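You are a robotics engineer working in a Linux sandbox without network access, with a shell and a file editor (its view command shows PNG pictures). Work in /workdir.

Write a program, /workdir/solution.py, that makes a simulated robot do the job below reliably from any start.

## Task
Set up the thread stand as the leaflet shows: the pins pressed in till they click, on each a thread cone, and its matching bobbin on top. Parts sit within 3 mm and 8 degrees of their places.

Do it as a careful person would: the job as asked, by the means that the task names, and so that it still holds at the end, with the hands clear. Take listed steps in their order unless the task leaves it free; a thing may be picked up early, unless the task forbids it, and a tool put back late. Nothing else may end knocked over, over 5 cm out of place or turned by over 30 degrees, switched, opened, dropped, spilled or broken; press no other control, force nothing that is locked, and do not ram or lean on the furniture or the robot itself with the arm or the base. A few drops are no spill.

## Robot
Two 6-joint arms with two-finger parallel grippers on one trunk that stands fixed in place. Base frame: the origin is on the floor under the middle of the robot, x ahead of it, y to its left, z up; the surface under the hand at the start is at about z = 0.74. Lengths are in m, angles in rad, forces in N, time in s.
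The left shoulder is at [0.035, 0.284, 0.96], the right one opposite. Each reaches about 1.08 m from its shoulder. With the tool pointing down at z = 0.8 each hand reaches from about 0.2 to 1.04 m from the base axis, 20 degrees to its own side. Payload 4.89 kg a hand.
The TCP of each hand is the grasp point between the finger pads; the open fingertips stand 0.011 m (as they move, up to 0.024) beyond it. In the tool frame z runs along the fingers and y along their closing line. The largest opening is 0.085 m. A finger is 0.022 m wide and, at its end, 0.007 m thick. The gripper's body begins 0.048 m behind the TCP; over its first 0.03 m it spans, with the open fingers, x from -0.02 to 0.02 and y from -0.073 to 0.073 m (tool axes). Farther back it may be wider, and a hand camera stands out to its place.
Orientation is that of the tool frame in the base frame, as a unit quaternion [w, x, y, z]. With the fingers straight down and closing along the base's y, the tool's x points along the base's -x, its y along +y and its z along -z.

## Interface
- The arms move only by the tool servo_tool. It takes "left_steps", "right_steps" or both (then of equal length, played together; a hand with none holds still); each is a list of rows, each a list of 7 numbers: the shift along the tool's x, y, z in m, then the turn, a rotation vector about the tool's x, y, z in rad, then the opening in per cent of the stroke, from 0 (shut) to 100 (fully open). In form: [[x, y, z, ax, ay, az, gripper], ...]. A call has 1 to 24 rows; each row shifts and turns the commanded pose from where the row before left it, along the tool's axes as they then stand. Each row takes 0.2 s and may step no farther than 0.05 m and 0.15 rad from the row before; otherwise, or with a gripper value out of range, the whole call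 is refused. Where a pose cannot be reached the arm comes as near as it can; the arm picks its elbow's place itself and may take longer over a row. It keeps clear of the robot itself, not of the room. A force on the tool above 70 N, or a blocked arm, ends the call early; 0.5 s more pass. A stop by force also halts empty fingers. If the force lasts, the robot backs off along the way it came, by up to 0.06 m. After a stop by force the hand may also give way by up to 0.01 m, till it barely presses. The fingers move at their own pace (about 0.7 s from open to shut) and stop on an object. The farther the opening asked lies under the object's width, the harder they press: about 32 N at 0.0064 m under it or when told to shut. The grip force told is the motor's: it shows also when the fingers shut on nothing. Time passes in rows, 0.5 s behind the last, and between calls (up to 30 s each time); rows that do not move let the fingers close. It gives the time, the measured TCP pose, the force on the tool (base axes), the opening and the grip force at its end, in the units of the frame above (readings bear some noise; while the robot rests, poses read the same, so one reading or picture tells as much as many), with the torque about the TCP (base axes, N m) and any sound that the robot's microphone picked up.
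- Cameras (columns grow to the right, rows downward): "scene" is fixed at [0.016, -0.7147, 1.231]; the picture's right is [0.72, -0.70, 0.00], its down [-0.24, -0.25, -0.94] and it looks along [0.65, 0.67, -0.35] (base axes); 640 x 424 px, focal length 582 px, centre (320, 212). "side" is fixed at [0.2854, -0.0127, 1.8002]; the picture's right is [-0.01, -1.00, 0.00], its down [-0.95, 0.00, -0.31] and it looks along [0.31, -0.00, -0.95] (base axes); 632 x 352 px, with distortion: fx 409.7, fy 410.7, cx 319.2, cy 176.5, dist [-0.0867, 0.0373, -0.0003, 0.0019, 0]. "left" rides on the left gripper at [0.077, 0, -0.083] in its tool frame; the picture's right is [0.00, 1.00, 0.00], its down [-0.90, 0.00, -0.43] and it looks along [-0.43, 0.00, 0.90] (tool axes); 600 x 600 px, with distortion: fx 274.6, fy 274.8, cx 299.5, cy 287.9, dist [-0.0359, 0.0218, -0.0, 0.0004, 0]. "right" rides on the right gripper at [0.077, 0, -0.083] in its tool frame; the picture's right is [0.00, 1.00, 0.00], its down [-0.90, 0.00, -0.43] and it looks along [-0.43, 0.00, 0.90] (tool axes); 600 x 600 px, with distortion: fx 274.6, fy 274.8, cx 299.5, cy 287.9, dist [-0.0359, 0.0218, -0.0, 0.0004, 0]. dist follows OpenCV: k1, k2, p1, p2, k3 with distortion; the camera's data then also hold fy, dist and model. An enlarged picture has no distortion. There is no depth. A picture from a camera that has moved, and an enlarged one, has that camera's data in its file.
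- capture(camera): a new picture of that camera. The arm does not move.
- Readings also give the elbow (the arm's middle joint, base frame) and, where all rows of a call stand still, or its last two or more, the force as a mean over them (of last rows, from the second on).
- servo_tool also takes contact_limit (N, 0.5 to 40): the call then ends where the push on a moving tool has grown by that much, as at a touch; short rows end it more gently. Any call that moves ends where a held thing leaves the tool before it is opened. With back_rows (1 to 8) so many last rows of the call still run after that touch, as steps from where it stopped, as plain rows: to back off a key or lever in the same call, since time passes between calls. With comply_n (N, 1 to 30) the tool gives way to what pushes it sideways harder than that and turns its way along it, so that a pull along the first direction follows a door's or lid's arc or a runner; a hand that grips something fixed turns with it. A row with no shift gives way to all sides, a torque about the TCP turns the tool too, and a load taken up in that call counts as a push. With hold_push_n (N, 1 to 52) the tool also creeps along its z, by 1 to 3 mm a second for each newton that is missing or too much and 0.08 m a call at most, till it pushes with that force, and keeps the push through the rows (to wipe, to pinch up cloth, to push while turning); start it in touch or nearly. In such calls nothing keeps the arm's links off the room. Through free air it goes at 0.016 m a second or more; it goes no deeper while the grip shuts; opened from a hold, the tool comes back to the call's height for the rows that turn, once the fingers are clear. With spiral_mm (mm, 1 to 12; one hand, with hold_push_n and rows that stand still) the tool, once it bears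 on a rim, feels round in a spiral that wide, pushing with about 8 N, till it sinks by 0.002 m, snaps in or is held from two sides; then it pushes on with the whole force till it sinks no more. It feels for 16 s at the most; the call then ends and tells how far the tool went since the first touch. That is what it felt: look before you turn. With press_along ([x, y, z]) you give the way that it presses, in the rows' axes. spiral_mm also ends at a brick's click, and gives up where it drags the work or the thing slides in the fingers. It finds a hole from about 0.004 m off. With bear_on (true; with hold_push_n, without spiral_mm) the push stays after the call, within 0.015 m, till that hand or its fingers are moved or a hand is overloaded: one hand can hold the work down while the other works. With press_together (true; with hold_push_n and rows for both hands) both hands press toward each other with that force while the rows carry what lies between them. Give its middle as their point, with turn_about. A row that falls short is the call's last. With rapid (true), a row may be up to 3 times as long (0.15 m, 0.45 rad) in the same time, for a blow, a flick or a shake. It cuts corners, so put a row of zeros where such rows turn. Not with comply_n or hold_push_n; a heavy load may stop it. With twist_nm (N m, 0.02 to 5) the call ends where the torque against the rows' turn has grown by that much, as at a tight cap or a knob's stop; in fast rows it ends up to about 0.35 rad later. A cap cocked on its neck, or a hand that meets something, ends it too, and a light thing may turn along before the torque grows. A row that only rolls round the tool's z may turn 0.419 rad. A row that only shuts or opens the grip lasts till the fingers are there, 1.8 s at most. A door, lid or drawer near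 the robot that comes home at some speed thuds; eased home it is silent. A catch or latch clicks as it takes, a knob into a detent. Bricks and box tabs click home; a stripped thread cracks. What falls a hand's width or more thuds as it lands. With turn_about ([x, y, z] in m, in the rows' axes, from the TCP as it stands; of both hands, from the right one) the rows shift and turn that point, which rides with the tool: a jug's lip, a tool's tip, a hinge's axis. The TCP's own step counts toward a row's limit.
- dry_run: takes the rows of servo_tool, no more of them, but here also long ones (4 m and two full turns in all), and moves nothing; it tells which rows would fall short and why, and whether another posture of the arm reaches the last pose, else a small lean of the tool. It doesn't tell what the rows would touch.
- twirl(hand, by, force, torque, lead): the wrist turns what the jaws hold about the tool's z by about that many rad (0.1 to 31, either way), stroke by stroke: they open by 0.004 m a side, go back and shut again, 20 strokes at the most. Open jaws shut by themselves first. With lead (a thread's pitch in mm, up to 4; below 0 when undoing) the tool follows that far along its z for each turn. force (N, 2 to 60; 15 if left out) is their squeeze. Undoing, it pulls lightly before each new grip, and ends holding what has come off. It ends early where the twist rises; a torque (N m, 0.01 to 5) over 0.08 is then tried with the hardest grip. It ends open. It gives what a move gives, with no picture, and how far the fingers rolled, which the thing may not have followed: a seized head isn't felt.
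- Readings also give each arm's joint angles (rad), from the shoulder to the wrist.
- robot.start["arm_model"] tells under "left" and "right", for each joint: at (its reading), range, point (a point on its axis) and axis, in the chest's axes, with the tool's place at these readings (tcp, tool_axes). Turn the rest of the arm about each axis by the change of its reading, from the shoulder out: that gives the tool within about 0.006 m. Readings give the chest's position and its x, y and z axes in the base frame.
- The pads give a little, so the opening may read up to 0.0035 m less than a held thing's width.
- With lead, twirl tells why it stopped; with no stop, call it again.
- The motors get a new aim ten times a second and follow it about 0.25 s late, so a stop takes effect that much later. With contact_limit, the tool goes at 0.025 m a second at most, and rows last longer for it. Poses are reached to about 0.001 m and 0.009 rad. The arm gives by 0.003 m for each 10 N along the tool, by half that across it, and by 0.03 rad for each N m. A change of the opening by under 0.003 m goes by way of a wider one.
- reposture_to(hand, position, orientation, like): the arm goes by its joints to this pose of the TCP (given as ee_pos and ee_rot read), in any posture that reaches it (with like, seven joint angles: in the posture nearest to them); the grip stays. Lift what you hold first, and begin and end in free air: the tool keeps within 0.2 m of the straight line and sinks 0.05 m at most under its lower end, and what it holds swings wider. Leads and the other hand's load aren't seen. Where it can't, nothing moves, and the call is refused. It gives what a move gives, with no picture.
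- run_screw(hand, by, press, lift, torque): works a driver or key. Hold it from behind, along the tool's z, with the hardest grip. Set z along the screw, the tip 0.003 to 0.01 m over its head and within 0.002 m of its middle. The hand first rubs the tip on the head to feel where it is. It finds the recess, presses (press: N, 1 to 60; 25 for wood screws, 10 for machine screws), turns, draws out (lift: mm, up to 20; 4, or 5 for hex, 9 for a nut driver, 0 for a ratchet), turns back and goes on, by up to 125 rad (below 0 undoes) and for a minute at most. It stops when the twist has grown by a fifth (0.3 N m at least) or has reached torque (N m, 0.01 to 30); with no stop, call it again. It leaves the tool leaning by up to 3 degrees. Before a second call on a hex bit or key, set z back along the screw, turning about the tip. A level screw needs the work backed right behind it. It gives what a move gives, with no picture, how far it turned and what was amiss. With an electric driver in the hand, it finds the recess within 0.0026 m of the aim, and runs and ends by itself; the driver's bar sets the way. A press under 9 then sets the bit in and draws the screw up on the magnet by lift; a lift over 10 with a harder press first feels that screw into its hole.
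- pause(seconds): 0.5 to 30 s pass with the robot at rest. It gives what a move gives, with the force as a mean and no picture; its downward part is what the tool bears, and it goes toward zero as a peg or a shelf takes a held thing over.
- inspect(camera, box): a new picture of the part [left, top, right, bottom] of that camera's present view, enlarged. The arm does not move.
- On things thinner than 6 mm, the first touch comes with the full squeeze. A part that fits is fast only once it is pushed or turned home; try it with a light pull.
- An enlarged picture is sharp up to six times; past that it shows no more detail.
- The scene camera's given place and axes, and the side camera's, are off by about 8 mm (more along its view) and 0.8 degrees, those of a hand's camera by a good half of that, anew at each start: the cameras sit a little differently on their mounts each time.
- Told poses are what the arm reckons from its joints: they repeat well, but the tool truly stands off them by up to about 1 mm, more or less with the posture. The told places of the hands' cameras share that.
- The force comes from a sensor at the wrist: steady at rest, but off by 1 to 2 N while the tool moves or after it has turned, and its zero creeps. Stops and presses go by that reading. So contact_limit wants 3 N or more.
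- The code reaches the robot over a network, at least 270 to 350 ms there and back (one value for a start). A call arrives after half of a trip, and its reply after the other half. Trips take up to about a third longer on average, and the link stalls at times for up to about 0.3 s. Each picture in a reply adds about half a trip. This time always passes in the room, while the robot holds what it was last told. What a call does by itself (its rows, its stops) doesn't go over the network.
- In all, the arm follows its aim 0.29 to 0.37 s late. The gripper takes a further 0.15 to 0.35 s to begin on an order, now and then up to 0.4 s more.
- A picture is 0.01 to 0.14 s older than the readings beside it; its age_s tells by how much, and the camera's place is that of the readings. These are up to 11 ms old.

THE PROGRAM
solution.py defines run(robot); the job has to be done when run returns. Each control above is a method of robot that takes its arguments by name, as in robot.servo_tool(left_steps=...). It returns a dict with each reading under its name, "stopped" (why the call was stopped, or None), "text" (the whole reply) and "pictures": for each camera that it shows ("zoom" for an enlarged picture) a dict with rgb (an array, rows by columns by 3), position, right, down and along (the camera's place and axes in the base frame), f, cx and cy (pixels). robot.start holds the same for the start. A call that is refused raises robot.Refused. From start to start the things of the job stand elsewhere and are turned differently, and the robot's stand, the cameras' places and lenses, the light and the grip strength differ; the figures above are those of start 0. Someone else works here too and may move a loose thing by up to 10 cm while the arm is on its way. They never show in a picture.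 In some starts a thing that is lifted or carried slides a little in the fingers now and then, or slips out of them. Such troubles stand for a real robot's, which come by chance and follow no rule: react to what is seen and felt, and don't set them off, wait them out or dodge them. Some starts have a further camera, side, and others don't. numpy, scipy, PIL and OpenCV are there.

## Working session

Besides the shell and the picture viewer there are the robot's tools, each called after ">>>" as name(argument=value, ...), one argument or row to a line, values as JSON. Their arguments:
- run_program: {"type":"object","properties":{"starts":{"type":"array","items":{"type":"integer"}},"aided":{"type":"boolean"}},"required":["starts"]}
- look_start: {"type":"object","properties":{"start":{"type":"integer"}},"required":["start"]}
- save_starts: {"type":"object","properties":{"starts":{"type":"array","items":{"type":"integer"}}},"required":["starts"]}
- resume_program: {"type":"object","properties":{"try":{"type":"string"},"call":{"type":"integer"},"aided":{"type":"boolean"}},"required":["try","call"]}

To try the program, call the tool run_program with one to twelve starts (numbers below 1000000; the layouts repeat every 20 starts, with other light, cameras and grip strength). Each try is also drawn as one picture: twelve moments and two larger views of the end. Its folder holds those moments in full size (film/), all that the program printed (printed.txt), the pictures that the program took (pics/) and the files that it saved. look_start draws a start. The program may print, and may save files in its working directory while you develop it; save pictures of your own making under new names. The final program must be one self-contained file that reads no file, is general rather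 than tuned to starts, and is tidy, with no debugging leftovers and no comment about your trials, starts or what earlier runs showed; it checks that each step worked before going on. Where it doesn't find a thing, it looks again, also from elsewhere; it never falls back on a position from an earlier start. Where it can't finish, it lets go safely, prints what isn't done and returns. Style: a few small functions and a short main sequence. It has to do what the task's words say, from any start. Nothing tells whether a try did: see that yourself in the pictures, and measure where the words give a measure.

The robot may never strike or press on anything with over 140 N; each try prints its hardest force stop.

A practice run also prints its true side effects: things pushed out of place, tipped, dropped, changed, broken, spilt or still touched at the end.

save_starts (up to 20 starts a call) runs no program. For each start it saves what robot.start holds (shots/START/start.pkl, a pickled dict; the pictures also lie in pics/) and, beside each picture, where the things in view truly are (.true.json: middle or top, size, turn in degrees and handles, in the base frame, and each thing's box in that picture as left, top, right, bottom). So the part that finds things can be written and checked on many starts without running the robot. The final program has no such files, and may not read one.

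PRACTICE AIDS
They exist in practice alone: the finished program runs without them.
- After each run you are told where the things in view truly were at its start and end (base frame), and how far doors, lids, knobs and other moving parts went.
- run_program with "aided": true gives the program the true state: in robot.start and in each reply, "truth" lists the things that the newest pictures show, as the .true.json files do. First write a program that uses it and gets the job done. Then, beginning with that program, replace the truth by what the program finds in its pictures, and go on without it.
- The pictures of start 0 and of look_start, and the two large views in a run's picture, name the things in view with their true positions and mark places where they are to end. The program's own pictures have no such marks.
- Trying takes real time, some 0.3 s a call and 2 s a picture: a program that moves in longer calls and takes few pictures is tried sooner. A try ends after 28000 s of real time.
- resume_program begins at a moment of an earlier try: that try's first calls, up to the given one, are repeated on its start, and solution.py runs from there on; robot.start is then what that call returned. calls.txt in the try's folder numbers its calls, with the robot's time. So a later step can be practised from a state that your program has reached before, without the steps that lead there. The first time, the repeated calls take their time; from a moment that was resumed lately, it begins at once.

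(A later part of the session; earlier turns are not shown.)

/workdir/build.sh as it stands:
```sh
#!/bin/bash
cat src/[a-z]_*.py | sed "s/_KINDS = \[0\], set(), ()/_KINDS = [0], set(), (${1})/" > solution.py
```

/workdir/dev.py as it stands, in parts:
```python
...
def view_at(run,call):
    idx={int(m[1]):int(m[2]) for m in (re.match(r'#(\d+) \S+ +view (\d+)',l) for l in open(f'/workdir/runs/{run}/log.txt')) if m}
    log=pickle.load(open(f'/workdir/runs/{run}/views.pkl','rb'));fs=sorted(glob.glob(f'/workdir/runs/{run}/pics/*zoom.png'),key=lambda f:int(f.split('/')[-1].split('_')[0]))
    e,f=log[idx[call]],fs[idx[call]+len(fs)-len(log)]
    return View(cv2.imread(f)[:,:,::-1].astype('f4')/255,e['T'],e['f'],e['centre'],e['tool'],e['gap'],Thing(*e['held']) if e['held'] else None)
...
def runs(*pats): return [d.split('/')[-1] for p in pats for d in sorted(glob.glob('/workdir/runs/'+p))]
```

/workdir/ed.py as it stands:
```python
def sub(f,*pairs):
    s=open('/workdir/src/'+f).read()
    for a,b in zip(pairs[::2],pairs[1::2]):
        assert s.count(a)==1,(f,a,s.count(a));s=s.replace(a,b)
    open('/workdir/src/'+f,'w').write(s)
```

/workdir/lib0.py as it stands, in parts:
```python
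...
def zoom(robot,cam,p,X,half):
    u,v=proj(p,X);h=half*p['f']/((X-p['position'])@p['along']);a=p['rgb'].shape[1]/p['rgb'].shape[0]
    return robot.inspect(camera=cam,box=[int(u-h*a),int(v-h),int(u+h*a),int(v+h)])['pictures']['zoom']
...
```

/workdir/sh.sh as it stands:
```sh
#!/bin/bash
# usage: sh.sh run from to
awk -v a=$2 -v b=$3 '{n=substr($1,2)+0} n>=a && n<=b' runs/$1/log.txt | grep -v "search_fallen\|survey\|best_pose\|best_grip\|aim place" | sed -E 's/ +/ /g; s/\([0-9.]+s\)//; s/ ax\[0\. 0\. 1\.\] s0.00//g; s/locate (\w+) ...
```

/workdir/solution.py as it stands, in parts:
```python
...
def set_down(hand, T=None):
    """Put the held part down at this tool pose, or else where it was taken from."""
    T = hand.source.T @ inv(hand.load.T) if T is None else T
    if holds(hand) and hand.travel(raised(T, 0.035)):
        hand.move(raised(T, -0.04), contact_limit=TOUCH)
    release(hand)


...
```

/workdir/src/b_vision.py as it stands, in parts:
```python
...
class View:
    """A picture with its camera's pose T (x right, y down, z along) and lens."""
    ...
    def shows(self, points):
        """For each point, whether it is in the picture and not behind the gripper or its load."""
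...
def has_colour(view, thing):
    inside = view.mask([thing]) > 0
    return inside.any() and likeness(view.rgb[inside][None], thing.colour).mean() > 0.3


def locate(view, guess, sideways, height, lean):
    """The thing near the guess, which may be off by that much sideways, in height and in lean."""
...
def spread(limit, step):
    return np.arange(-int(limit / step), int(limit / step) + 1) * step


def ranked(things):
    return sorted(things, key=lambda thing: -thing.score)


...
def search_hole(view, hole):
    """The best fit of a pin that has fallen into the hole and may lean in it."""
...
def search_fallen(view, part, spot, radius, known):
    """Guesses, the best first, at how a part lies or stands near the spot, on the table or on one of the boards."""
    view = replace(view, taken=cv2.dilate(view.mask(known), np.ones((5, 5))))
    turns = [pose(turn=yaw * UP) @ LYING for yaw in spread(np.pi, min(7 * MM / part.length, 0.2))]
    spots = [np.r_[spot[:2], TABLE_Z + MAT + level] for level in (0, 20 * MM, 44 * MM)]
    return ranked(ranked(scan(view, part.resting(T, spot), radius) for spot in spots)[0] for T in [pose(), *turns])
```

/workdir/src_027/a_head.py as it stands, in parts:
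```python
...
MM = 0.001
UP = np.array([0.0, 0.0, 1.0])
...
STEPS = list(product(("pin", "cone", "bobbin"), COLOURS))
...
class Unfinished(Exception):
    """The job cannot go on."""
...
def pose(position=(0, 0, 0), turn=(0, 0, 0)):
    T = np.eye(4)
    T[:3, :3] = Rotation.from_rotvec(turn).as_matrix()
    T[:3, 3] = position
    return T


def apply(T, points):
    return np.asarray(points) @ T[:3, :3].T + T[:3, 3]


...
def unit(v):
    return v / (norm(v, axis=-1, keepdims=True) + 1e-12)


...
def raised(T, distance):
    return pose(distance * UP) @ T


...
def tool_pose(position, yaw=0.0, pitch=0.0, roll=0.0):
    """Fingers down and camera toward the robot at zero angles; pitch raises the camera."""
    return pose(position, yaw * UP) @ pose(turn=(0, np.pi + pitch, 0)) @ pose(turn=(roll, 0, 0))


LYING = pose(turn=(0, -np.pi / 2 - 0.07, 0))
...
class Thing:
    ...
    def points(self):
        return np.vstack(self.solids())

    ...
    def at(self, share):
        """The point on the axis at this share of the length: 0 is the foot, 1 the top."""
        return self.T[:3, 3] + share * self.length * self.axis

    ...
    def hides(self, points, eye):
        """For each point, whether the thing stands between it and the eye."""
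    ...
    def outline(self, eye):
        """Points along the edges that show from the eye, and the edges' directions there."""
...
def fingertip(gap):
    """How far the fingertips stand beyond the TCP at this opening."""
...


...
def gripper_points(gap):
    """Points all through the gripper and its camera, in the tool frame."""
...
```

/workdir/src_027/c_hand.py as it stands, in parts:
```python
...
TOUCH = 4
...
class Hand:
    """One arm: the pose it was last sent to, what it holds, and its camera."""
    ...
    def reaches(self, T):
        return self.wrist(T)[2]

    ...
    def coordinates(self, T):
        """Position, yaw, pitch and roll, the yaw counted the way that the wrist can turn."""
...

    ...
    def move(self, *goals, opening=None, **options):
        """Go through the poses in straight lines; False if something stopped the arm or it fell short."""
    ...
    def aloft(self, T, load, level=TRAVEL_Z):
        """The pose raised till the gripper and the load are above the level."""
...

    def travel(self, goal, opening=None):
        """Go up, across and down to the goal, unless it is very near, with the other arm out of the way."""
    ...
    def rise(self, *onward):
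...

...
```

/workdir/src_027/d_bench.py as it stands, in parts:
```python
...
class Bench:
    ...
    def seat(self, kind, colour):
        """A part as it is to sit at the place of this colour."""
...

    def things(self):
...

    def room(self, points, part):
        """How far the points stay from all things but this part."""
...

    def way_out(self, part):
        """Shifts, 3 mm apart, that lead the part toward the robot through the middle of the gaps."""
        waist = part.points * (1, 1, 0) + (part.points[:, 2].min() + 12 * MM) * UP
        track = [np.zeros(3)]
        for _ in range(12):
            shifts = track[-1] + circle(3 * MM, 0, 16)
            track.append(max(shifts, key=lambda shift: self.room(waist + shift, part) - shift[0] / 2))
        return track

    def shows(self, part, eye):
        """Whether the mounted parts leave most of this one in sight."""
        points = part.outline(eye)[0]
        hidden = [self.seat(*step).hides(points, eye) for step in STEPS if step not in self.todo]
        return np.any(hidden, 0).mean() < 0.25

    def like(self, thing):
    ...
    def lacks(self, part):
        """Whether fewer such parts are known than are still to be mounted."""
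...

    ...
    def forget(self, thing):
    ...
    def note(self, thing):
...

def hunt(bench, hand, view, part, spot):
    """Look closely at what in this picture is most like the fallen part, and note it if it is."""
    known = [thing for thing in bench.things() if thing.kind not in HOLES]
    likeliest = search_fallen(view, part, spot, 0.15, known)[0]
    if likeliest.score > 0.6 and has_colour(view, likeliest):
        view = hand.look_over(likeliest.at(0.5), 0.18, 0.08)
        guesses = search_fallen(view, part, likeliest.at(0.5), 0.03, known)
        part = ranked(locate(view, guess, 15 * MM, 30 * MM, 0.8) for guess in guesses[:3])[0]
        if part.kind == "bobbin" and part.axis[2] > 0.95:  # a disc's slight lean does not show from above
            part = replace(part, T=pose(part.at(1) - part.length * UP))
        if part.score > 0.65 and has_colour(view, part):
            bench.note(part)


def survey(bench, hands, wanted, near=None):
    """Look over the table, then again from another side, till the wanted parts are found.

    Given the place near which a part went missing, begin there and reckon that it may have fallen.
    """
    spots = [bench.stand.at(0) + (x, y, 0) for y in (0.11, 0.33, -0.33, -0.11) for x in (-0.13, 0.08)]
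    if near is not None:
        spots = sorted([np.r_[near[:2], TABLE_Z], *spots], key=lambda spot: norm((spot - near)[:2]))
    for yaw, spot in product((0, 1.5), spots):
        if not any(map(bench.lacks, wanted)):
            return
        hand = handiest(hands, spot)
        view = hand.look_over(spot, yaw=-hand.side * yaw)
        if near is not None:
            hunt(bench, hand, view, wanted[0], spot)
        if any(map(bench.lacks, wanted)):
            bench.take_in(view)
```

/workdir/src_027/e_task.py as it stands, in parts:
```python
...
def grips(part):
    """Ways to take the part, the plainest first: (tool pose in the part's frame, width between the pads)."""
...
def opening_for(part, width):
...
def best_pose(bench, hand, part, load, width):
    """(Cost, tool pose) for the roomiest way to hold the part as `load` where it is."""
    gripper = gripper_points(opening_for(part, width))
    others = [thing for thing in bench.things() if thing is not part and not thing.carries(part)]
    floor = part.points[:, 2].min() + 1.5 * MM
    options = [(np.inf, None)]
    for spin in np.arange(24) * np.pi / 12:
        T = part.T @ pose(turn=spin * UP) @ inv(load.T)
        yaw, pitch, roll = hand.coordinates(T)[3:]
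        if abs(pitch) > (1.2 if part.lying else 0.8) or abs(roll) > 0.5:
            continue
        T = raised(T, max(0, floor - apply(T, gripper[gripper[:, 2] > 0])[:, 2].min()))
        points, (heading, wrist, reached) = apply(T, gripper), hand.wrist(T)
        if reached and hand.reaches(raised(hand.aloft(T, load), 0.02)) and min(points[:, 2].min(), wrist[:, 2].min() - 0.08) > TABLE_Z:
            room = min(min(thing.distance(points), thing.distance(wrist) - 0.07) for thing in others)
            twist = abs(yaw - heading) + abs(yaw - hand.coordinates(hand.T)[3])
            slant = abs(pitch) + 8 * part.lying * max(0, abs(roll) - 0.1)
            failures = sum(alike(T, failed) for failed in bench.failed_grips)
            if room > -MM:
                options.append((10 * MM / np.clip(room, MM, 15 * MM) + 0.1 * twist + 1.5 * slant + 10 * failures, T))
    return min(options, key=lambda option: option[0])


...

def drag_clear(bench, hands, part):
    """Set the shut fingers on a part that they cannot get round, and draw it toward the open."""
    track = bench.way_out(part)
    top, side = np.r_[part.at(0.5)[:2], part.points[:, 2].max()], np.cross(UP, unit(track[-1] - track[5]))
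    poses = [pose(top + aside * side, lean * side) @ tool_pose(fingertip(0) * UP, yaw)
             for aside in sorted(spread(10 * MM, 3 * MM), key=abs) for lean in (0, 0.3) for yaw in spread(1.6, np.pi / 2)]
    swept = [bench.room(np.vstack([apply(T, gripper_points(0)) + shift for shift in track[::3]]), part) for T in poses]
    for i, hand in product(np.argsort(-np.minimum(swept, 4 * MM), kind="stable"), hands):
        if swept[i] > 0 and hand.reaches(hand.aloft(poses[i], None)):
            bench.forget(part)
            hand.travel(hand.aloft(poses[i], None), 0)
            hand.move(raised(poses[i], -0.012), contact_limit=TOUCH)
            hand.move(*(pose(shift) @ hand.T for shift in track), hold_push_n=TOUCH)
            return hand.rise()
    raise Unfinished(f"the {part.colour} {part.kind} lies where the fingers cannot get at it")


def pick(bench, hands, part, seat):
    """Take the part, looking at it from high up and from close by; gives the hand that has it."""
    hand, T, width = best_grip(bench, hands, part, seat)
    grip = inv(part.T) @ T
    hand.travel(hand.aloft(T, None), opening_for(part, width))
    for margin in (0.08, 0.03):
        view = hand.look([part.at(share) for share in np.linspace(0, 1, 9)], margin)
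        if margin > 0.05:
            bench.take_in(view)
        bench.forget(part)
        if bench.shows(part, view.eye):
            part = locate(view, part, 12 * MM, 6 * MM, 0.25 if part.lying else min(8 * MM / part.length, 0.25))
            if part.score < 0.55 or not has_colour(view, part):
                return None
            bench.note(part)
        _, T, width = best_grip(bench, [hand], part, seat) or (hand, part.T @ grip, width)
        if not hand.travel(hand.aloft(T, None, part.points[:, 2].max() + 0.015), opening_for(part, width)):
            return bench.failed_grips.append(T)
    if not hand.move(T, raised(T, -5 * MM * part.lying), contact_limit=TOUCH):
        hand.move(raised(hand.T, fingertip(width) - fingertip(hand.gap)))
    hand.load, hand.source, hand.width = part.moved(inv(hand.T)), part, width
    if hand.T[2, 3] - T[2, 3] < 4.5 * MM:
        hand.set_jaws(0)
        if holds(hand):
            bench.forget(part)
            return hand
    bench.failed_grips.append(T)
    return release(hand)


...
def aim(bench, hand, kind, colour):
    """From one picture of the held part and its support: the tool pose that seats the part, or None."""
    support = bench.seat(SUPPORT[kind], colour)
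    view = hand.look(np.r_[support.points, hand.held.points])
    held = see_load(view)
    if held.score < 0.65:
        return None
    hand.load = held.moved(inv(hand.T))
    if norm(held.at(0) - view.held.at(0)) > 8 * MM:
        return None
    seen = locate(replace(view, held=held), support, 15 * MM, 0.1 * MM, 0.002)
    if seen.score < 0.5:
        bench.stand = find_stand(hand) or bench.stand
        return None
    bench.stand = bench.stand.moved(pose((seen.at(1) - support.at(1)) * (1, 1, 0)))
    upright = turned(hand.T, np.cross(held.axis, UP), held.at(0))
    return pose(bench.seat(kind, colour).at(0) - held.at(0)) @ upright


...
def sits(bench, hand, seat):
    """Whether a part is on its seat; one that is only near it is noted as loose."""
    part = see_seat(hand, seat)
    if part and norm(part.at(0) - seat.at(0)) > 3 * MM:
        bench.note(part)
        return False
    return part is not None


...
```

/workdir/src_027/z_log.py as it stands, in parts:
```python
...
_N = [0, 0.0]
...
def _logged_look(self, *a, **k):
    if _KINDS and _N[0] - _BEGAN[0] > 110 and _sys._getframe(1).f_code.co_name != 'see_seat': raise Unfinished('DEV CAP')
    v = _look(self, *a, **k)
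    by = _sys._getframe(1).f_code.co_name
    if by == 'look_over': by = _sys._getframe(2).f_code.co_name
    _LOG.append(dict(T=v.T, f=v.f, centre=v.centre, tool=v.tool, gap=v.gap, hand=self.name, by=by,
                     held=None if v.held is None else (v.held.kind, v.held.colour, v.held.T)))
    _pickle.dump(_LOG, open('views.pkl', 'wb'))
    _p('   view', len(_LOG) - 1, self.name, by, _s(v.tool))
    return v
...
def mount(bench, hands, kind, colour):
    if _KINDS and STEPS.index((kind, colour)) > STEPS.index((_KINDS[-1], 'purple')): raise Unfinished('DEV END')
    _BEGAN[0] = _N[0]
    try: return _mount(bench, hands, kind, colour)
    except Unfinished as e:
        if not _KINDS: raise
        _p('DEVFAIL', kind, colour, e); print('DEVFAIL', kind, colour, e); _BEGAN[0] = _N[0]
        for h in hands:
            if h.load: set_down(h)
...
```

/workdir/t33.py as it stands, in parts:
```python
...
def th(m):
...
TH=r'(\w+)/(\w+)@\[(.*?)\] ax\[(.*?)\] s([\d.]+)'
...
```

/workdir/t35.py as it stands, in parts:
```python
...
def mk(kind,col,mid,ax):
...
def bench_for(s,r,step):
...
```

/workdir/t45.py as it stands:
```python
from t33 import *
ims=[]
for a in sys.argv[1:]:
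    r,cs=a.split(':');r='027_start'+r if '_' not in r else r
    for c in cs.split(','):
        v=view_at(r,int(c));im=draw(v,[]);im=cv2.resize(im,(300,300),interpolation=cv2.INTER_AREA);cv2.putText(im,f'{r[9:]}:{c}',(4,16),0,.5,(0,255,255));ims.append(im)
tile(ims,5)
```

View /workdir/v/a.png

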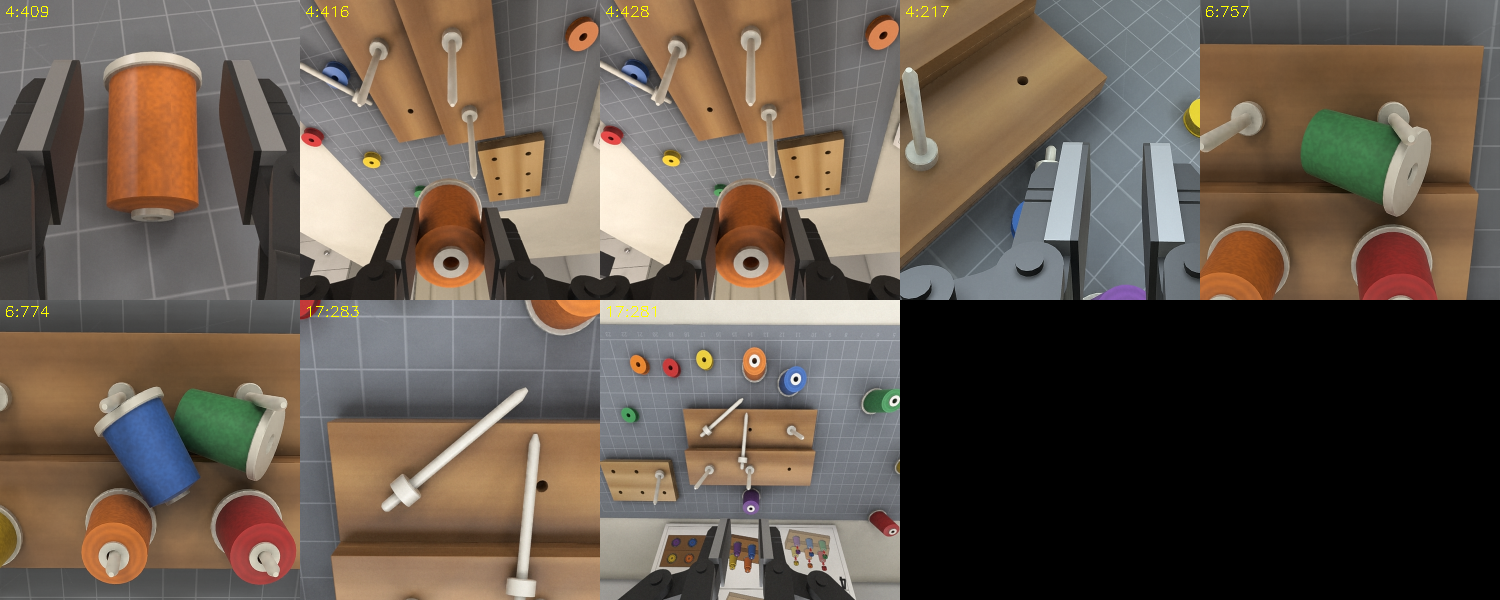

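```bash
cd /workdir && diff -r src src_027 | head -40; cat src/[a-y]_*.py | diff - solution.py | head -5; cat src_027/[a-y]_*.py | diff - solution.py | wc -l
```

```text
diff -r src/b_vision.py src_027/b_vision.py
102,104c102,104
<     spots, solids = flat(points[shown]), [flat(solid) for solid in guess.solids()]
<     low = np.floor(np.vstack([spots, *solids]).min(0)) - 5
<     size = (np.vstack([spots, *solids]).max(0) - low).astype(int) + 7
---
>     solids = [flat(solid) for solid in guess.solids()]
>     low = np.floor(np.vstack(solids).min(0)) - 5
>     size = (np.vstack(solids).max(0) - low).astype(int) + 7
110a111
>     spots = flat(points[shown])
211,220d211
< 
< 
< def search_hole(view, hole):
<     """The best fit of a pin that has fallen into the hole and may lean in it."""
<     def merit(pin):  # a pin seen end-on would fit any collar, so length in the picture counts too
<         return pin.score + 0.5 * norm(np.cross(pin.axis, unit(view.eye - pin.at(0))))
< 
<     leans = [hole.T @ pose(turn=(x, y, 0)) @ pose(-6 * MM * UP) for x, y in product(spread(0.5, 0.04), repeat=2)]
<     rough = sorted((scan(view, Thing("pin", "white", T), 4 * MM) for T in leans), key=merit)
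<     return ranked(refine(view, guess, guess, 5 * MM, 5 * MM, 0.1) for guess in rough[-5:])[0]
335,337c335,337
<     spots, solids = flat(points[shown]), [flat(solid) for solid in guess.solids()]
<     low = np.floor(np.vstack([spots, *solids]).min(0)) - 5
<     size = (np.vstack([spots, *solids]).max(0) - low).astype(int) + 7
---
0
```

```bash
cd /workdir && cat > t48.py <<'EOF'
from t35 import *
# why no grip / drag for wedged cones
for s,step,foot,ax in ((6,('cone','green'),(623.3,101.1,801.3),(-.204,-.863,-.463)),(6,('cone','blue'),(606.1,23.5,795.9),(.835,.513,.2))):
    b=bench_for(s,'027_start%d'%s,step);p=mk(*step,np.array(foot)+28*unit(np.array(ax)),ax);b.note(p)
    print(step,b.stand.at(0)*1000,'mid',p.at(.5)*1000,'room',b.room(p.points,p)*1000)
    part=p
    track = b.way_out(part)
    top, side = np.r_[part.at(0.5)[:2], part.points[:, 2].max()], np.cross(UP, unit(track[-1] - track[5]))
    print(np.array(track)[::3]*1000,top*1000)
    poses = [pose(top + aside * side, lean * side) @ tool_pose(fingertip(0) * UP, yaw)
             for aside in sorted(spread(10 * MM, 3 * MM), key=abs) for lean in (0, 0.3) for yaw in spread(1.6, np.pi / 2)]
    swept = [b.room(np.vstack([apply(T, gripper_points(0)) + shift for shift in track[::3]]), part) for T in poses]
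    print(np.array(swept)*1000)
    for rank,(grip,width) in enumerate(grips(p)):
        best=(-99,)
        load=replace(p,T=inv(grip))
        for spin in np.arange(24)*np.pi/12:
            T=p.T@pose(turn=spin*UP)@inv(load.T);y,pi_,ro=left.coordinates(T)[3:]
            if abs(pi_)>1.2 or abs(ro)>.5: continue
            best=max(best,(1000*b.room(apply(T,gripper_points(opening_for(p,width))),p),y,pi_,ro))
        print(rank,width,np.array(best))
EOF
python t48.py
```

```text
('cone', 'green') [637.5  20.  743. ] mid [617.59  76.95 788.34] room -4.355759397758215
[[  0.     0.     0.  ]
 [ -5.39   7.01   0.  ]
 [ -9.81  14.68   0.  ]
 [-16.73  18.6    0.  ]
 [-25.27  20.89   0.  ]] [617.59  76.95 819.91]
[-5.05 -5.14 -5.05 -6.5  -6.7  -6.5  -5.68 -6.04 -5.68 -6.42 -6.23 -6.42 -5.48 -6.2  -5.48 -6.17 -5.85 -6.17 -6.73 -4.86 -6.73 -6.34 -5.66 -6.34 -5.49 -5.6  -5.49 -6.73 -6.32 -6.73 -6.46 -5.43 -6.46
 -6.42 -6.02 -6.42 -6.29 -5.75 -6.29 -6.37 -5.74 -6.37]
0 0.033 [-5.3  -1.82  0.46 -0.49]
1 0.033 [-6.85 -1.81  0.45 -0.23]
2 0.033 [-5.3   1.32 -0.46  0.49]
3 0.033 [-6.85  1.33 -0.45  0.23]
4 0.033 [-7.59 -1.63  0.93 -0.35]
5 0.033 [-7.08 -1.63  0.93 -0.35]
6 0.033 [-9.8   1.51 -0.93  0.35]
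7 0.033 [-10.94   1.51  -0.93   0.35]
8 0.033 [-99]
9 0.033 [-99]
10 0.033 [-99]
11 0.033 [-99]
12 0.033 [-99]
13 0.033 [-99]
14 0.033 [-99]
15 0.056 [-5.31 -0.22  0.03 -0.48]
16 0.056 [-5.31 -3.36 -0.03  0.48]
17 0.056 [-5.46 -0.22  0.03 -0.48]
18 0.056 [-4.47 -3.24 -0.26  0.5 ]
19 0.056 [-5.8  -0.22  0.03 -0.48]
20 0.056 [-5.46 -3.36 -0.03  0.48]
('cone', 'blue') [637.5  20.  743. ] mid [629.48  37.86 801.5 ] room -4.800076095161898
[[  0.     0.     0.  ]
 [ -8.31  -3.44   0.  ]
 [-15.98  -7.86   0.  ]
 [-24.98  -7.86   0.  ]
 [-33.98  -7.86   0.  ]] [629.48  37.86 822.46]
[-5.59 -4.   -5.59 -5.61 -4.69 -5.61 -4.84 -6.83 -4.84 -5.01 -6.54 -5.01 -5.7  -6.84 -5.7  -5.76 -6.76 -5.76 -1.97 -3.99 -1.97 -2.17 -4.31 -2.17 -6.25 -3.99 -6.25 -6.66 -5.84 -6.66  1.   -0.99  1.
  0.57 -1.47  0.57 -5.27 -5.87 -5.27 -5.15 -5.96 -5.15]
0 0.033 [-2.25  0.54 -0.23 -0.24]
1 0.033 [-9.58  0.55 -0.23  0.03]
2 0.033 [-2.25 -2.6   0.23  0.24]
3 0.033 [-9.58 -2.59  0.23 -0.03]
4 0.033 [-11.     0.42   0.25   0.29]
5 0.033 [-8.67  0.42  0.25  0.29]
6 0.033 [-11.    -2.72  -0.25  -0.29]
7 0.033 [-8.67 -2.72 -0.25 -0.29]
8 0.033 [-13.52   0.51   0.87   0.04]
9 0.033 [-13.09   0.51   0.87   0.04]
10 0.033 [-99]
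11 0.033 [-14.3    0.49   1.12   0.06]
12 0.033 [-14.3   -2.65  -1.12  -0.06]
13 0.033 [-13.09   0.51   0.87   0.04]
14 0.033 [-13.09  -2.63  -0.87  -0.04]
15 0.056 [-4.98  2.12  0.03  0.2 ]
16 0.056 [-4.98 -1.03 -0.03 -0.2 ]
17 0.056 [-5.31  2.12  0.03  0.2 ]
18 0.056 [-4.64 -1.03 -0.03 -0.2 ]
19 0.056 [-4.64  2.12  0.03  0.2 ]
20 0.056 [-5.31 -1.03 -0.03 -0.2 ]
```

```bash
cd /workdir && cat > e1.py <<'EOF'
from ed import sub
sub('b_vision.py',
'''    turns = [pose(turn=yaw * UP) @ LYING for yaw in spread(np.pi, min(7 * MM / part.length, 0.2))]
''','''    turns = [pose(turn=yaw * UP) @ LYING for yaw in spread(np.pi, min(7 * MM / part.length, 0.2))]
    turns += [] if part.kind == "pin" else [pose()]
''',
'for T in [pose(), *turns])','for T in turns)')
sub('d_bench.py',
'''    def way_out(self, part):
        """Shifts, 3 mm apart, that lead the part toward the robot through the middle of the gaps."""
''','''    def way_out(self, part, pull):
        """Shifts, 3 mm apart, that lead the part along the pull through the middle of the gaps."""
''',
'self.room(waist + shift, part) - shift[0] / 2))','self.room(waist + shift, part) + shift @ pull))',
'''    def shows(self, part, eye):
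        """Whether the mounted parts leave most of this one in sight."""
        points = part.outline(eye)[0]
        hidden = [self.seat(*step).hides(points, eye) for step in STEPS if step not in self.todo]
        return np.any(hidden, 0).mean() < 0.25
''','''    def shows(self, part, view):
        """Whether the mounted parts and the gripper leave enough of this part in sight."""
        points = part.outline(view.eye)[0]
        hidden = [self.seat(*step).hides(points, view.eye) for step in STEPS if step not in self.todo]
        return np.any(hidden, 0).mean() < 0.25 and view.shows(points).mean() > 0.5

    def empty_holes(self):
        feet = [thing.at(0.1) for thing in self.things() if thing.kind == "pin"]
        holes = [hole for thing in self.things() for hole in thing.holes()]
        return [hole for hole in holes if all(norm(foot - hole.at(0)) > 0.015 for foot in feet)]
''',
'''def hunt(bench, hand, view, part, spot):
''','''def check_holes(bench, view):
    """Note the pins that have fallen into holes taken to be empty."""
    for hole in bench.empty_holes():
        mouth = Thing("hole", "white", raised(hole.T, 6 * MM))
        if view.shows(mouth.points).all() and has_colour(view, mouth):
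            pin = search_hole(view, hole)
            if pin.score > 0.78 and has_colour(view, pin):
                bench.note(pin)


def hunt(bench, hand, view, part, spot):
''',
'''        part = ranked(locate(view, guess, 15 * MM, 30 * MM, 0.8) for guess in guesses[:3])[0]
''','''        for count in (3, 1):
            guesses = ranked(locate(view, guess, 15 * MM, 30 * MM, 0.8) for guess in guesses[:count])
        part = guesses[0]
''',
'''        if near is not None:
            hunt(bench, hand, view, wanted[0], spot)
''','''        if near is not None and wanted[0].kind == "pin":
            check_holes(bench, view)
        if near is not None and bench.lacks(wanted[0]):
            hunt(bench, hand, view, wanted[0], spot)
''')
sub('e_task.py',
'slant = abs(pitch) + 8 * part.lying * max(0, abs(roll) - 0.1)','slant = abs(pitch) + 8 * (part.lying or part.kind == "pin") * max(0, abs(roll) - 0.1)',
'''def drag_clear(bench, hands, part):
    """Set the shut fingers on a part that they cannot get round, and draw it toward the open."""
    track = bench.way_out(part)
    top,''','''def drag_poses(bench, part, track):
    """Poses with the shut fingers on the part from which they have room along the track, the roomiest first."""
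    top,''',
'''    for i, hand in product(np.argsort(-np.minimum(swept, 4 * MM), kind="stable"), hands):
        if swept[i] > 0 and hand.reaches(hand.aloft(poses[i], None)):
            bench.forget(part)
            hand.travel(hand.aloft(poses[i], None), 0)
            hand.move(raised(poses[i], -0.012), contact_limit=TOUCH)
            hand.move(*(pose(shift) @ hand.T for shift in track), hold_push_n=TOUCH)
            return hand.rise()
    raise Unfinished(f"the {part.colour} {part.kind} lies where the fingers cannot get at it")
''','''    return [poses[i] for i in np.argsort(-np.minimum(swept, 4 * MM), kind="stable") if swept[i] > 0]


def drag_clear(bench, hands, part):
    """Set the shut fingers on a part that they cannot get round, and draw it toward the open."""
    bench.forget(part)
    for aside in (0, 1.2, -1.2):
        track = bench.way_out(part, (-0.5, aside, 0))
        for T, hand in product(drag_poses(bench, part, track), hands):
            if hand.reaches(hand.aloft(T, None)):
                hand.travel(hand.aloft(T, None), 0)
                hand.move(raised(T, -0.012), contact_limit=TOUCH)
                hand.move(*(pose(shift) @ hand.T for shift in track), hold_push_n=TOUCH)
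                hand.rise()
                return
''',
'''        if bench.shows(part, view.eye):
''','''        if bench.shows(part, view):
''',
'''            if part.score < 0.55 or not has_colour(view, part):
                return None
''','''            if part.score < (0.7 if part.kind == "pin" and not part.lying else 0.55) or not has_colour(view, part):
                return bench.failed_grips.append(T)
''',
'''    if seen.score < 0.5:
''','''    if seen.score < (0.75 if kind == "pin" else 0.5):
''',
'''    if part and norm(part.at(0) - seat.at(0)) > 3 * MM:
''','''    if part and norm(part.at(0) - seat.at(0)) > (1.5 if seat.kind == "pin" else 3) * MM:
''')
EOF
python e1.py
echo pin-pick scores; grep -h "locate pick *pin" runs/017*/log.txt runs/028*/log.txt runs/024*/log.txt| sed -E 's/.*-> //' | awk '{for(i=1;i<=NF;i++) if($i ~ /^s[0-9]/) print $i}' | sort | uniq -c | head -20 | tr '\n' ' '
echo; echo hole scores; grep -h "locate aim *hole" runs/01[2-7]*/log.txt runs/028*/log.txt runs/024*/log.txt | sed -E 's/.*-> //' | awk '{for(i=1;i<=NF;i++) if($i ~ /^s[0-9]/) print $i}' | sort | uniq -c | head -20 | tr '\n' ' '
echo; grep "locate aim *hole" runs/027*/log.txt runs/013*/log.txt | sed -E 's/ t=.*-> / /' | grep -E "s0\.[0-8]"
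```

```text
pin-pick scores
      1 s0.50       1 s0.65       1 s0.68       1 s0.77       1 s0.78       1 s0.85       1 s0.86       1 s0.87      10 s0.88      13 s0.89      11 s0.90      26 s0.91      35 s0.92      39 s0.93      33 s0.94      31 s0.95      21 s0.96       3 s0.97       1 s0.98 
hole scores
      1 s0.90       1 s0.93       1 s0.94       1 s0.97      12 s0.98     210 s0.99      14 s1.00 
runs/027_start16/log.txt:#159 hole/dark@[ 677.4 -105.2  787. ] ax[ 0. -0.  1.] s0.65 (0.0s)
runs/027_start16/log.txt:#191 hole/dark@[ 671.5 -103.5  787. ] ax[-0. -0.  1.] s0.64 (0.0s)
runs/027_start16/log.txt:#196 hole/dark@[ 659.1 -109.4  787. ] ax[-0. -0.  1.] s0.53 (0.0s)
runs/027_start16/log.txt:#201 hole/dark@[ 649.1 -112.   787. ] ax[ 0. -0.  1.] s0.62 (0.0s)grep: runs/028*/log.txt: No such file or directory
grep: runs/028*/log.txt: No such file or directory
```

```bash
cd /workdir && python - <<'EOF'
from ed import sub
sub('e_task.py','(0.75 if kind == "pin" else 0.5)','(0.8 if kind == "pin" else 0.5)')
EOF
cat > t49.py <<'EOF'
from t33 import *
import collections
D=collections.defaultdict(list)
for r in runs('017*','024*','027*'):
    log=pickle.load(open(f'runs/{r}/views.pkl','rb'))
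    for l in open(f'runs/{r}/log.txt'):
        m=re.match(r'#(\d+) \S+ +view (\d+)',l)
        if m: e=log[int(m[2])]
        if 'locate pick' in l:
            a,c=[th(m) for m in re.finditer(TH,l)]
            v=View(np.zeros((600,600,3)),e['T'],e['f'],e['centre'],e['tool'],e['gap'])
            sh=v.shows(a.outline(v.eye)[0]).mean();D[a.kind,a.lying].append(sh)
            if sh<.65: print(r,l.split()[0],a.kind,a.lying,'%.2f'%sh,c.score)
for k,v in D.items(): print(k,len(v),np.percentile(v,(0,1,5,50)))
EOF
python t49.py; python -c "
import cv2,glob;print(cv2.imread(glob.glob('/workdir/runs/017_start27/pics/*zoom.png')[0]).shape)"; grep "locate pick *pin" runs/017*/log.txt runs/024*/log.txt | grep -E "s0\.[5-7][0-9] \(" | cut -c1-260
```

```text
017_start29 #139 pin True 0.54 0.65
027_start4 #217 pin True 0.06 0.0
027_start4 #225 pin True 0.06 0.0
027_start4 #233 pin True 0.06 0.0
027_start4 #241 pin True 0.07 0.0
027_start4 #249 pin True 0.06 0.0
027_start4 #257 pin True 0.04 0.0
027_start4 #265 pin True 0.06 0.0
027_start4 #273 pin True 0.06 0.0
027_start4 #281 pin True 0.04 0.0
027_start4 #289 pin True 0.05 0.0
027_start4 #297 pin True 0.06 0.0
027_start4 #305 pin True 0.06 0.0
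('pin', np.False_) 373 [0.97 1.   1.   1.  ]
('cone', np.False_) 354 [1. 1. 1. 1.]
('bobbin', np.False_) 296 [0.86 1.   1.   1.  ]
('pin', np.True_) 93 [0.04 0.04 0.06 1.  ]
('bobbin', np.True_) 11 [1. 1. 1. 1.]
('cone', np.True_) 70 [0.79 0.83 1.   1.  ]
(600, 600, 3)
runs/017_start27/log.txt:#162 t=454 locate pick  pin/white@[ 579.4 -322.4  752.5] ax[ 0.129 -0.989 -0.07 ] s0.92 0.012 0.006 0.25 -> pin/white@[ 575.1 -322.9  751.7] ax[ 0.148 -0.987 -0.063] s0.78 (1.6s)
runs/017_start29/log.txt:#139 t=342 locate pick  pin/white@[ 687.6 -232.9  774.2] ax[-0.604  0.732 -0.316] s0.92 0.012 0.006 0.25 -> pin/white@[ 687.7 -232.8  774.7] ax[-0.602  0.733 -0.316] s0.65 (2.2s)
runs/017_start29/log.txt:#150 t=393 locate pick  pin/white@[ 482.  -221.5  752.5] ax[ 0.129 -0.989 -0.07 ] s0.65 0.012 0.006 0.25 -> pin/white@[ 480.  -211.6  756.2] ax[ 0.124 -0.986 -0.114] s0.50 (1.5s)
runs/017_start29/log.txt:#169 t=472 locate pick  pin/white@[ 611.7 -102.2  757.9] ax[-0.001  0.002  1.   ] s0.70 0.012 0.006 0.08081 -> pin/white@[ 611.  -102.5  757.5] ax[0.006 0.007 1.   ] s0.77 (0.4s)
runs/017_start29/log.txt:#171 t=475 locate pick  pin/white@[ 611.  -102.5  757.5] ax[0.006 0.007 1.   ] s0.77 0.012 0.006 0.08081 -> pin/white@[ 611.  -102.6  757.6] ax[0.021 0.013 1.   ] s0.68 (0.5s)
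```

```bash
cd /workdir && ./sh.sh 017_start29 146 185 170 | grep -v "view"; python t45.py 017_start29:150,168,169,171 2>&1 | tail -1 || true
```

```text
#146 r 1 [ 489.9 -287.3 820.2] F [-1.1, -3.3, -0.4] gap 14.0 0.0 
#147 r 4 [ 489.8 -287.2 925.8] F [-1.6, -3.4, -0.8] gap 14.0 0.1 
#147 set_down set_clear right T[ 490.6 -286.1 768.7][ 1.699 -0.044 -0.004] -> None 
#147 set_clear mount (right left) right pin/white@[ 604.4 -104.4 753. ] -> None 
#147 choose -> (pin/white@[ 482. -221.5 752.5] ax[ 0.129 -0.989 -0.07 ] s0.65 pin/white@[ 604.4 -104.4 753. ]) 
#148 r 24 [ 490.9 -297.8 926. ] F [2.1, 0.1, -2.5] gap 14.0 0.1 
#149 r 12 [ 491.5 -302.3 921.3] F [3.5, 1.4, -2.4] gap 14.0 0.0 
#150 pick -> pin/white@[ 480. -211.6 756.2] ax[ 0.124 -0.986 -0.114] s0.50 
#150 pick -> None 
#151 r 22 [ 531.4 -302.1 1020.2] F [-0.2, -1.1, -0.9] gap 14.0 0.1 
#153 r 9 [ 516.8 -191.6 930.6] F [-0.6, -0.9, -0.8] gap 14.0 0.1 
#154 note pin/white@[ 483.5 -243.1 750.6] ax[-0.096 0.994 -0.047] s0.93
#154 choose -> (pin/white@[ 483.5 -243.1 750.6] ax[-0.096 0.994 -0.047] s0.93 pin/white@[ 604.4 -104.4 753. ]) 
#155 r 24 [ 475.1 -176.6 921.6] F [-3.0, -3.7, -3.2] gap 14.0 0.0 
#156 pick -> pin/white@[ 483.2 -242.8 751.8] ax[-0.093 0.993 -0.071] s0.94 
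#157 r 9 [ 475.3 -176.8 794.3] F [-2.6, -3.0, -3.6] gap 14.0 0.1 
#158 pick -> pin/white@[ 483.7 -242.7 752.1] ax[-0.093 0.994 -0.057] s0.98 
#159 r 2 [ 476.1 -176.2 795.4] F [-2.3, -3.4, -4.3] gap 14.0 0.0 
#160 r 2 cl4 [ 476.3 -176.1 764.1] F [-0.5, 0.0, 1.5] gap 14.0 0.0 stopped in row 2 (right hand): TOUCH
#161 r 1 [ 476.3 -176.1 764.1] F [-0.3, -0.2, 0.8] gap 14.0 0.1 
#162 r 1 [ 476.3 -176.1 764.2] F [-0.2, 0.2, 0.0] gap 5.7 34.5 
#162 pick -> right 
#163 r 24 [ 581.9 -113.2 969. ] F [0.8, 1.5, 4.7] gap 5.9 34.3 
#164 r 6 [ 588.5 -109.4 862. ] F [1.2, 1.6, 4.4] gap 0.0 29.3 
#165 r 1 [ 588.6 -109.4 862.1] F [1.2, 2.1, 4.5] gap 20.0 0.0 
#166 r 3 [ 588.3 -109.5 927.3] F [1.7, 1.3, 4.2] gap 20.0 0.1 
#167 sits -> pin/white@[ 611.7 -102.2 757.9] ax[-0.001 0.002 1. ] s0.70 
#167 sits place right pin/white@[ 604.4 -104.4 753. ] -> False 
#167 place place right pin purple -> False 
#167 choose -> (pin/white@[ 611.7 -102.2 757.9] ax[-0.001 0.002 1. ] s0.70 pin/white@[ 604.4 -104.4 753. ]) 
#168 r 10 [ 609.6 -102.9 925.1] F [2.1, 1.8, 3.4] gap 20.0 0.1 
#169 pick -> pin/white@[ 611. -102.5 757.5] ax[0.006 0.007 1. ] s0.77 
#170 r 6 [ 610.5 -101.7 895.8] F [2.3, 1.7, 3.3] gap 20.0 0.0 
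#171 pick -> pin/white@[ 611. -102.6 757.6] ax[0.021 0.013 1. ] s0.68 
#172 r 2 [ 611.8 -101.3 896.8] F [2.5, 1.6, 3.0] gap 20.0 0.0 
#173 r 3 cl4 [ 611.6 -101.3 849.7] F [-0.3, 0.1, 0.1] gap 20.0 0.1 
#174 r 1 [ 611.7 -101.2 849.8] F [-0.5, 0.4, 0.0] gap 5.9 34.3 
#174 pick -> right 
#175 r 11 [ 602.9 -104.6 887.1] F [-0.5, 0.4, 0.2] gap 5.9 34.7 
#176 see_load -> pin/white@[ 603.2 -104.8 795.1] ax[0.004 0.002 1. ] s0.61 
#176 see_load -> pin/white@[ 599.3 -105.8 800. ] ax[0.101 0.024 0.995] s0.73 
#176 aim -> hole/dark@[ 604. -104.4 765. ] ax[0. 0. 1.] s0.99 
#177 r 2 [ 599.5 -105. 857.3] F [-0.6, 0.2, 0.8] gap 5.9 34.6 
#178 r 1 cl4 [ 599.7 -104.9 850.4] F [0.3, 0.2, -0.5] gap 5.7 33.6 stopped in row 1 (right hand): TOUCH
#179 r 1 [ 599.8 -104.9 850.8] F [0.4, 0.2, -0.7] gap 5.7 33.8 
#179 insert place right T[ 600.1 -105.2 839.3][ 0.254 -0.101 -0.003] -> False 
#180 r 11 [ 598.1 -105.7 882.3] F [0.2, -0.6, -0.1] gap 5.7 33.9 
#181 see_load -> pin/white@[ 604.1 -104.1 796.8] ax[-0.002 -0.006 1. ] s0.71 
#181 see_load -> pin/white@[ 602.9 -104.6 796.5] ax[0.082 0.024 0.996] s0.95 
#181 aim -> hole/dark@[ 604.1 -104.2 765. ] ax[0. 0. 1.] s0.99 
#182 r 2 [ 591.9 -107.6 855.4] F [0.0, -0.4, 0.2] gap 5.7 33.7 
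#183 r 1 cl4 [ 592.7 -107.2 843.4] F [0.7, 0.9, -3.9] gap 5.7 33.8 stopped in row 1 (right hand): TOUCH
#184 r 1 [ 592.8 -107.3 843.9] F [0.1, 0.8, -3.8] gap 5.7 34.2 
#185 r 2 cl30 [ 593.1 -107.5 838.7] F [-1.3, -1.5, 10.8] gap 5.7 34.1 heard: snap
KeyError: 168
```

```bash
cd /workdir && cat > t50.py <<'EOF'
from t35 import *
def fake(self,*g,**k): print('   ',self.name,self.coordinates(g[-1])*(1000,1000,1000,1,1,1),k);self.T=g[-1];return True
Hand.move=fake;Hand.park=lambda s:0;Hand.travel=lambda s,T,o:setattr(s,'T',T);Hand.rise=lambda s:0
for s,step,foot,ax in ((6,('cone','green'),(623.3,101.1,801.3),(-.204,-.863,-.463)),(6,('cone','blue'),(606.1,23.5,795.9),(.835,.513,.2))):
    b=bench_for(s,'027_start%d'%s,step);p=mk(*step,np.array(foot)+28*unit(np.array(ax)),ax);b.note(p);t=time.time()
    print(step,p.at(.5)*1000);drag_clear(b,hands,p);print(time.time()-t)
v=view_at('027_start17',283);part=Thing('pin','white')
guesses=search_fallen(v,part,np.array([.635,.018,.76]),.03,[])
for count in (3,1,1):
    guesses = ranked(locate(v, guess, 15 * MM, 30 * MM, 0.8) for guess in guesses[:count])
    for g in guesses: print(count,g.at(0)*1000,g.axis,g.score)
EOF
python t50.py; ./sh.sh 027_start17 224 272 170 | grep -E "note|choose|pick ->|place|sits"
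```

```text
('cone', 'green') [617.59  76.95 788.34]
    right [623.26  75.   831.91   0.     0.    -0.  ] {'contact_limit': 4}
    right [607.91  46.48 831.91   0.     0.    -0.  ] {'hold_push_n': 4}
3.415069580078125
('cone', 'blue') [629.48  37.86 801.5 ]
    right [628.98  46.85 834.46   1.57   0.    -0.  ] {'contact_limit': 4}
    right [595.    38.99 834.46   1.57   0.    -0.  ] {'hold_push_n': 4}
1.1836848258972168
3 [665.44 -20.59 764.03] [-0.61  0.78 -0.15] 0.8363959514036569
3 [665.48 -20.64 763.95] [-0.61  0.78 -0.15] 0.8170501076758833
3 [591.29  72.91 746.99] [ 0.59 -0.77  0.26] 0.7148949187700923
1 [662.76 -18.88 772.63] [-0.63  0.78 -0.06] 0.9617129839945947
1 [662.7  -18.85 772.85] [-0.63  0.78 -0.06] 0.9647059464951998
#224 pick -> right 
#230 sits place right pin/white@[651.9 144.5 753. ] -> False 
#230 place place right pin green -> False 
#234 note pin/white@[569.3 -55.9 751. ] ax[-0.176 0.983 -0.044] s0.88
#234 choose -> (pin/white@[569.3 -55.9 751. ] ax[-0.176 0.983 -0.044] s0.88 None) 
#236 pick -> pin/white@[569.2 -55.7 751.2] ax[-0.174 0.983 -0.055] s0.94 
#238 pick -> pin/white@[569.3 -55.7 751.4] ax[-0.175 0.983 -0.054] s0.92 
#242 pick -> right 
#246 choose -> (pin/white@[502.9 313.6 752.5] ax[ 0.665 0.744 -0.07 ] s0.92 pin/white@[651.9 144.5 753. ]) 
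#249 pick -> pin/white@[503.5 315.5 751.7] ax[ 0.666 0.744 -0.061] s0.91 
#251 pick -> pin/white@[502.9 315.3 751.1] ax[ 0.665 0.745 -0.053] s0.97 
#255 pick -> left 
#263 insert place left T[637.7 145. 819.4][ 0. -0.486 0. ] -> True 
#265 place place left pin green -> True 
#265 choose -> (pin/white@[ 784.6 -212.5 749. ] ax[ 0. -0.001 1. ] s0.92 pin/white@[652. 71. 753.]) 
#268 pick -> pin/white@[ 784.7 -212.4 748.9] ax[ 0. -0.001 1. ] s0.93 
#270 pick -> pin/white@[ 784.5 -212.5 749. ] ax[ 0.001 -0.001 1. ] s0.95 
```

```bash
cd /workdir && python - <<'EOF'
from ed import sub
sub('z_log.py','_BEGAN[0] > 110','_BEGAN[0] > 90',
'''_BEGAN[0] = _N[0]
        for h in hands:
            if h.load: set_down(h)
''','''_BEGAN[0] = _N[0]
        raise
''')
EOF
./build.sh "'pin'," && python -m pyflakes solution.py 2>&1 | head; python -c "import solution"; cp -r src src_029
```

```text
python3.13: No module named pyflakes
```

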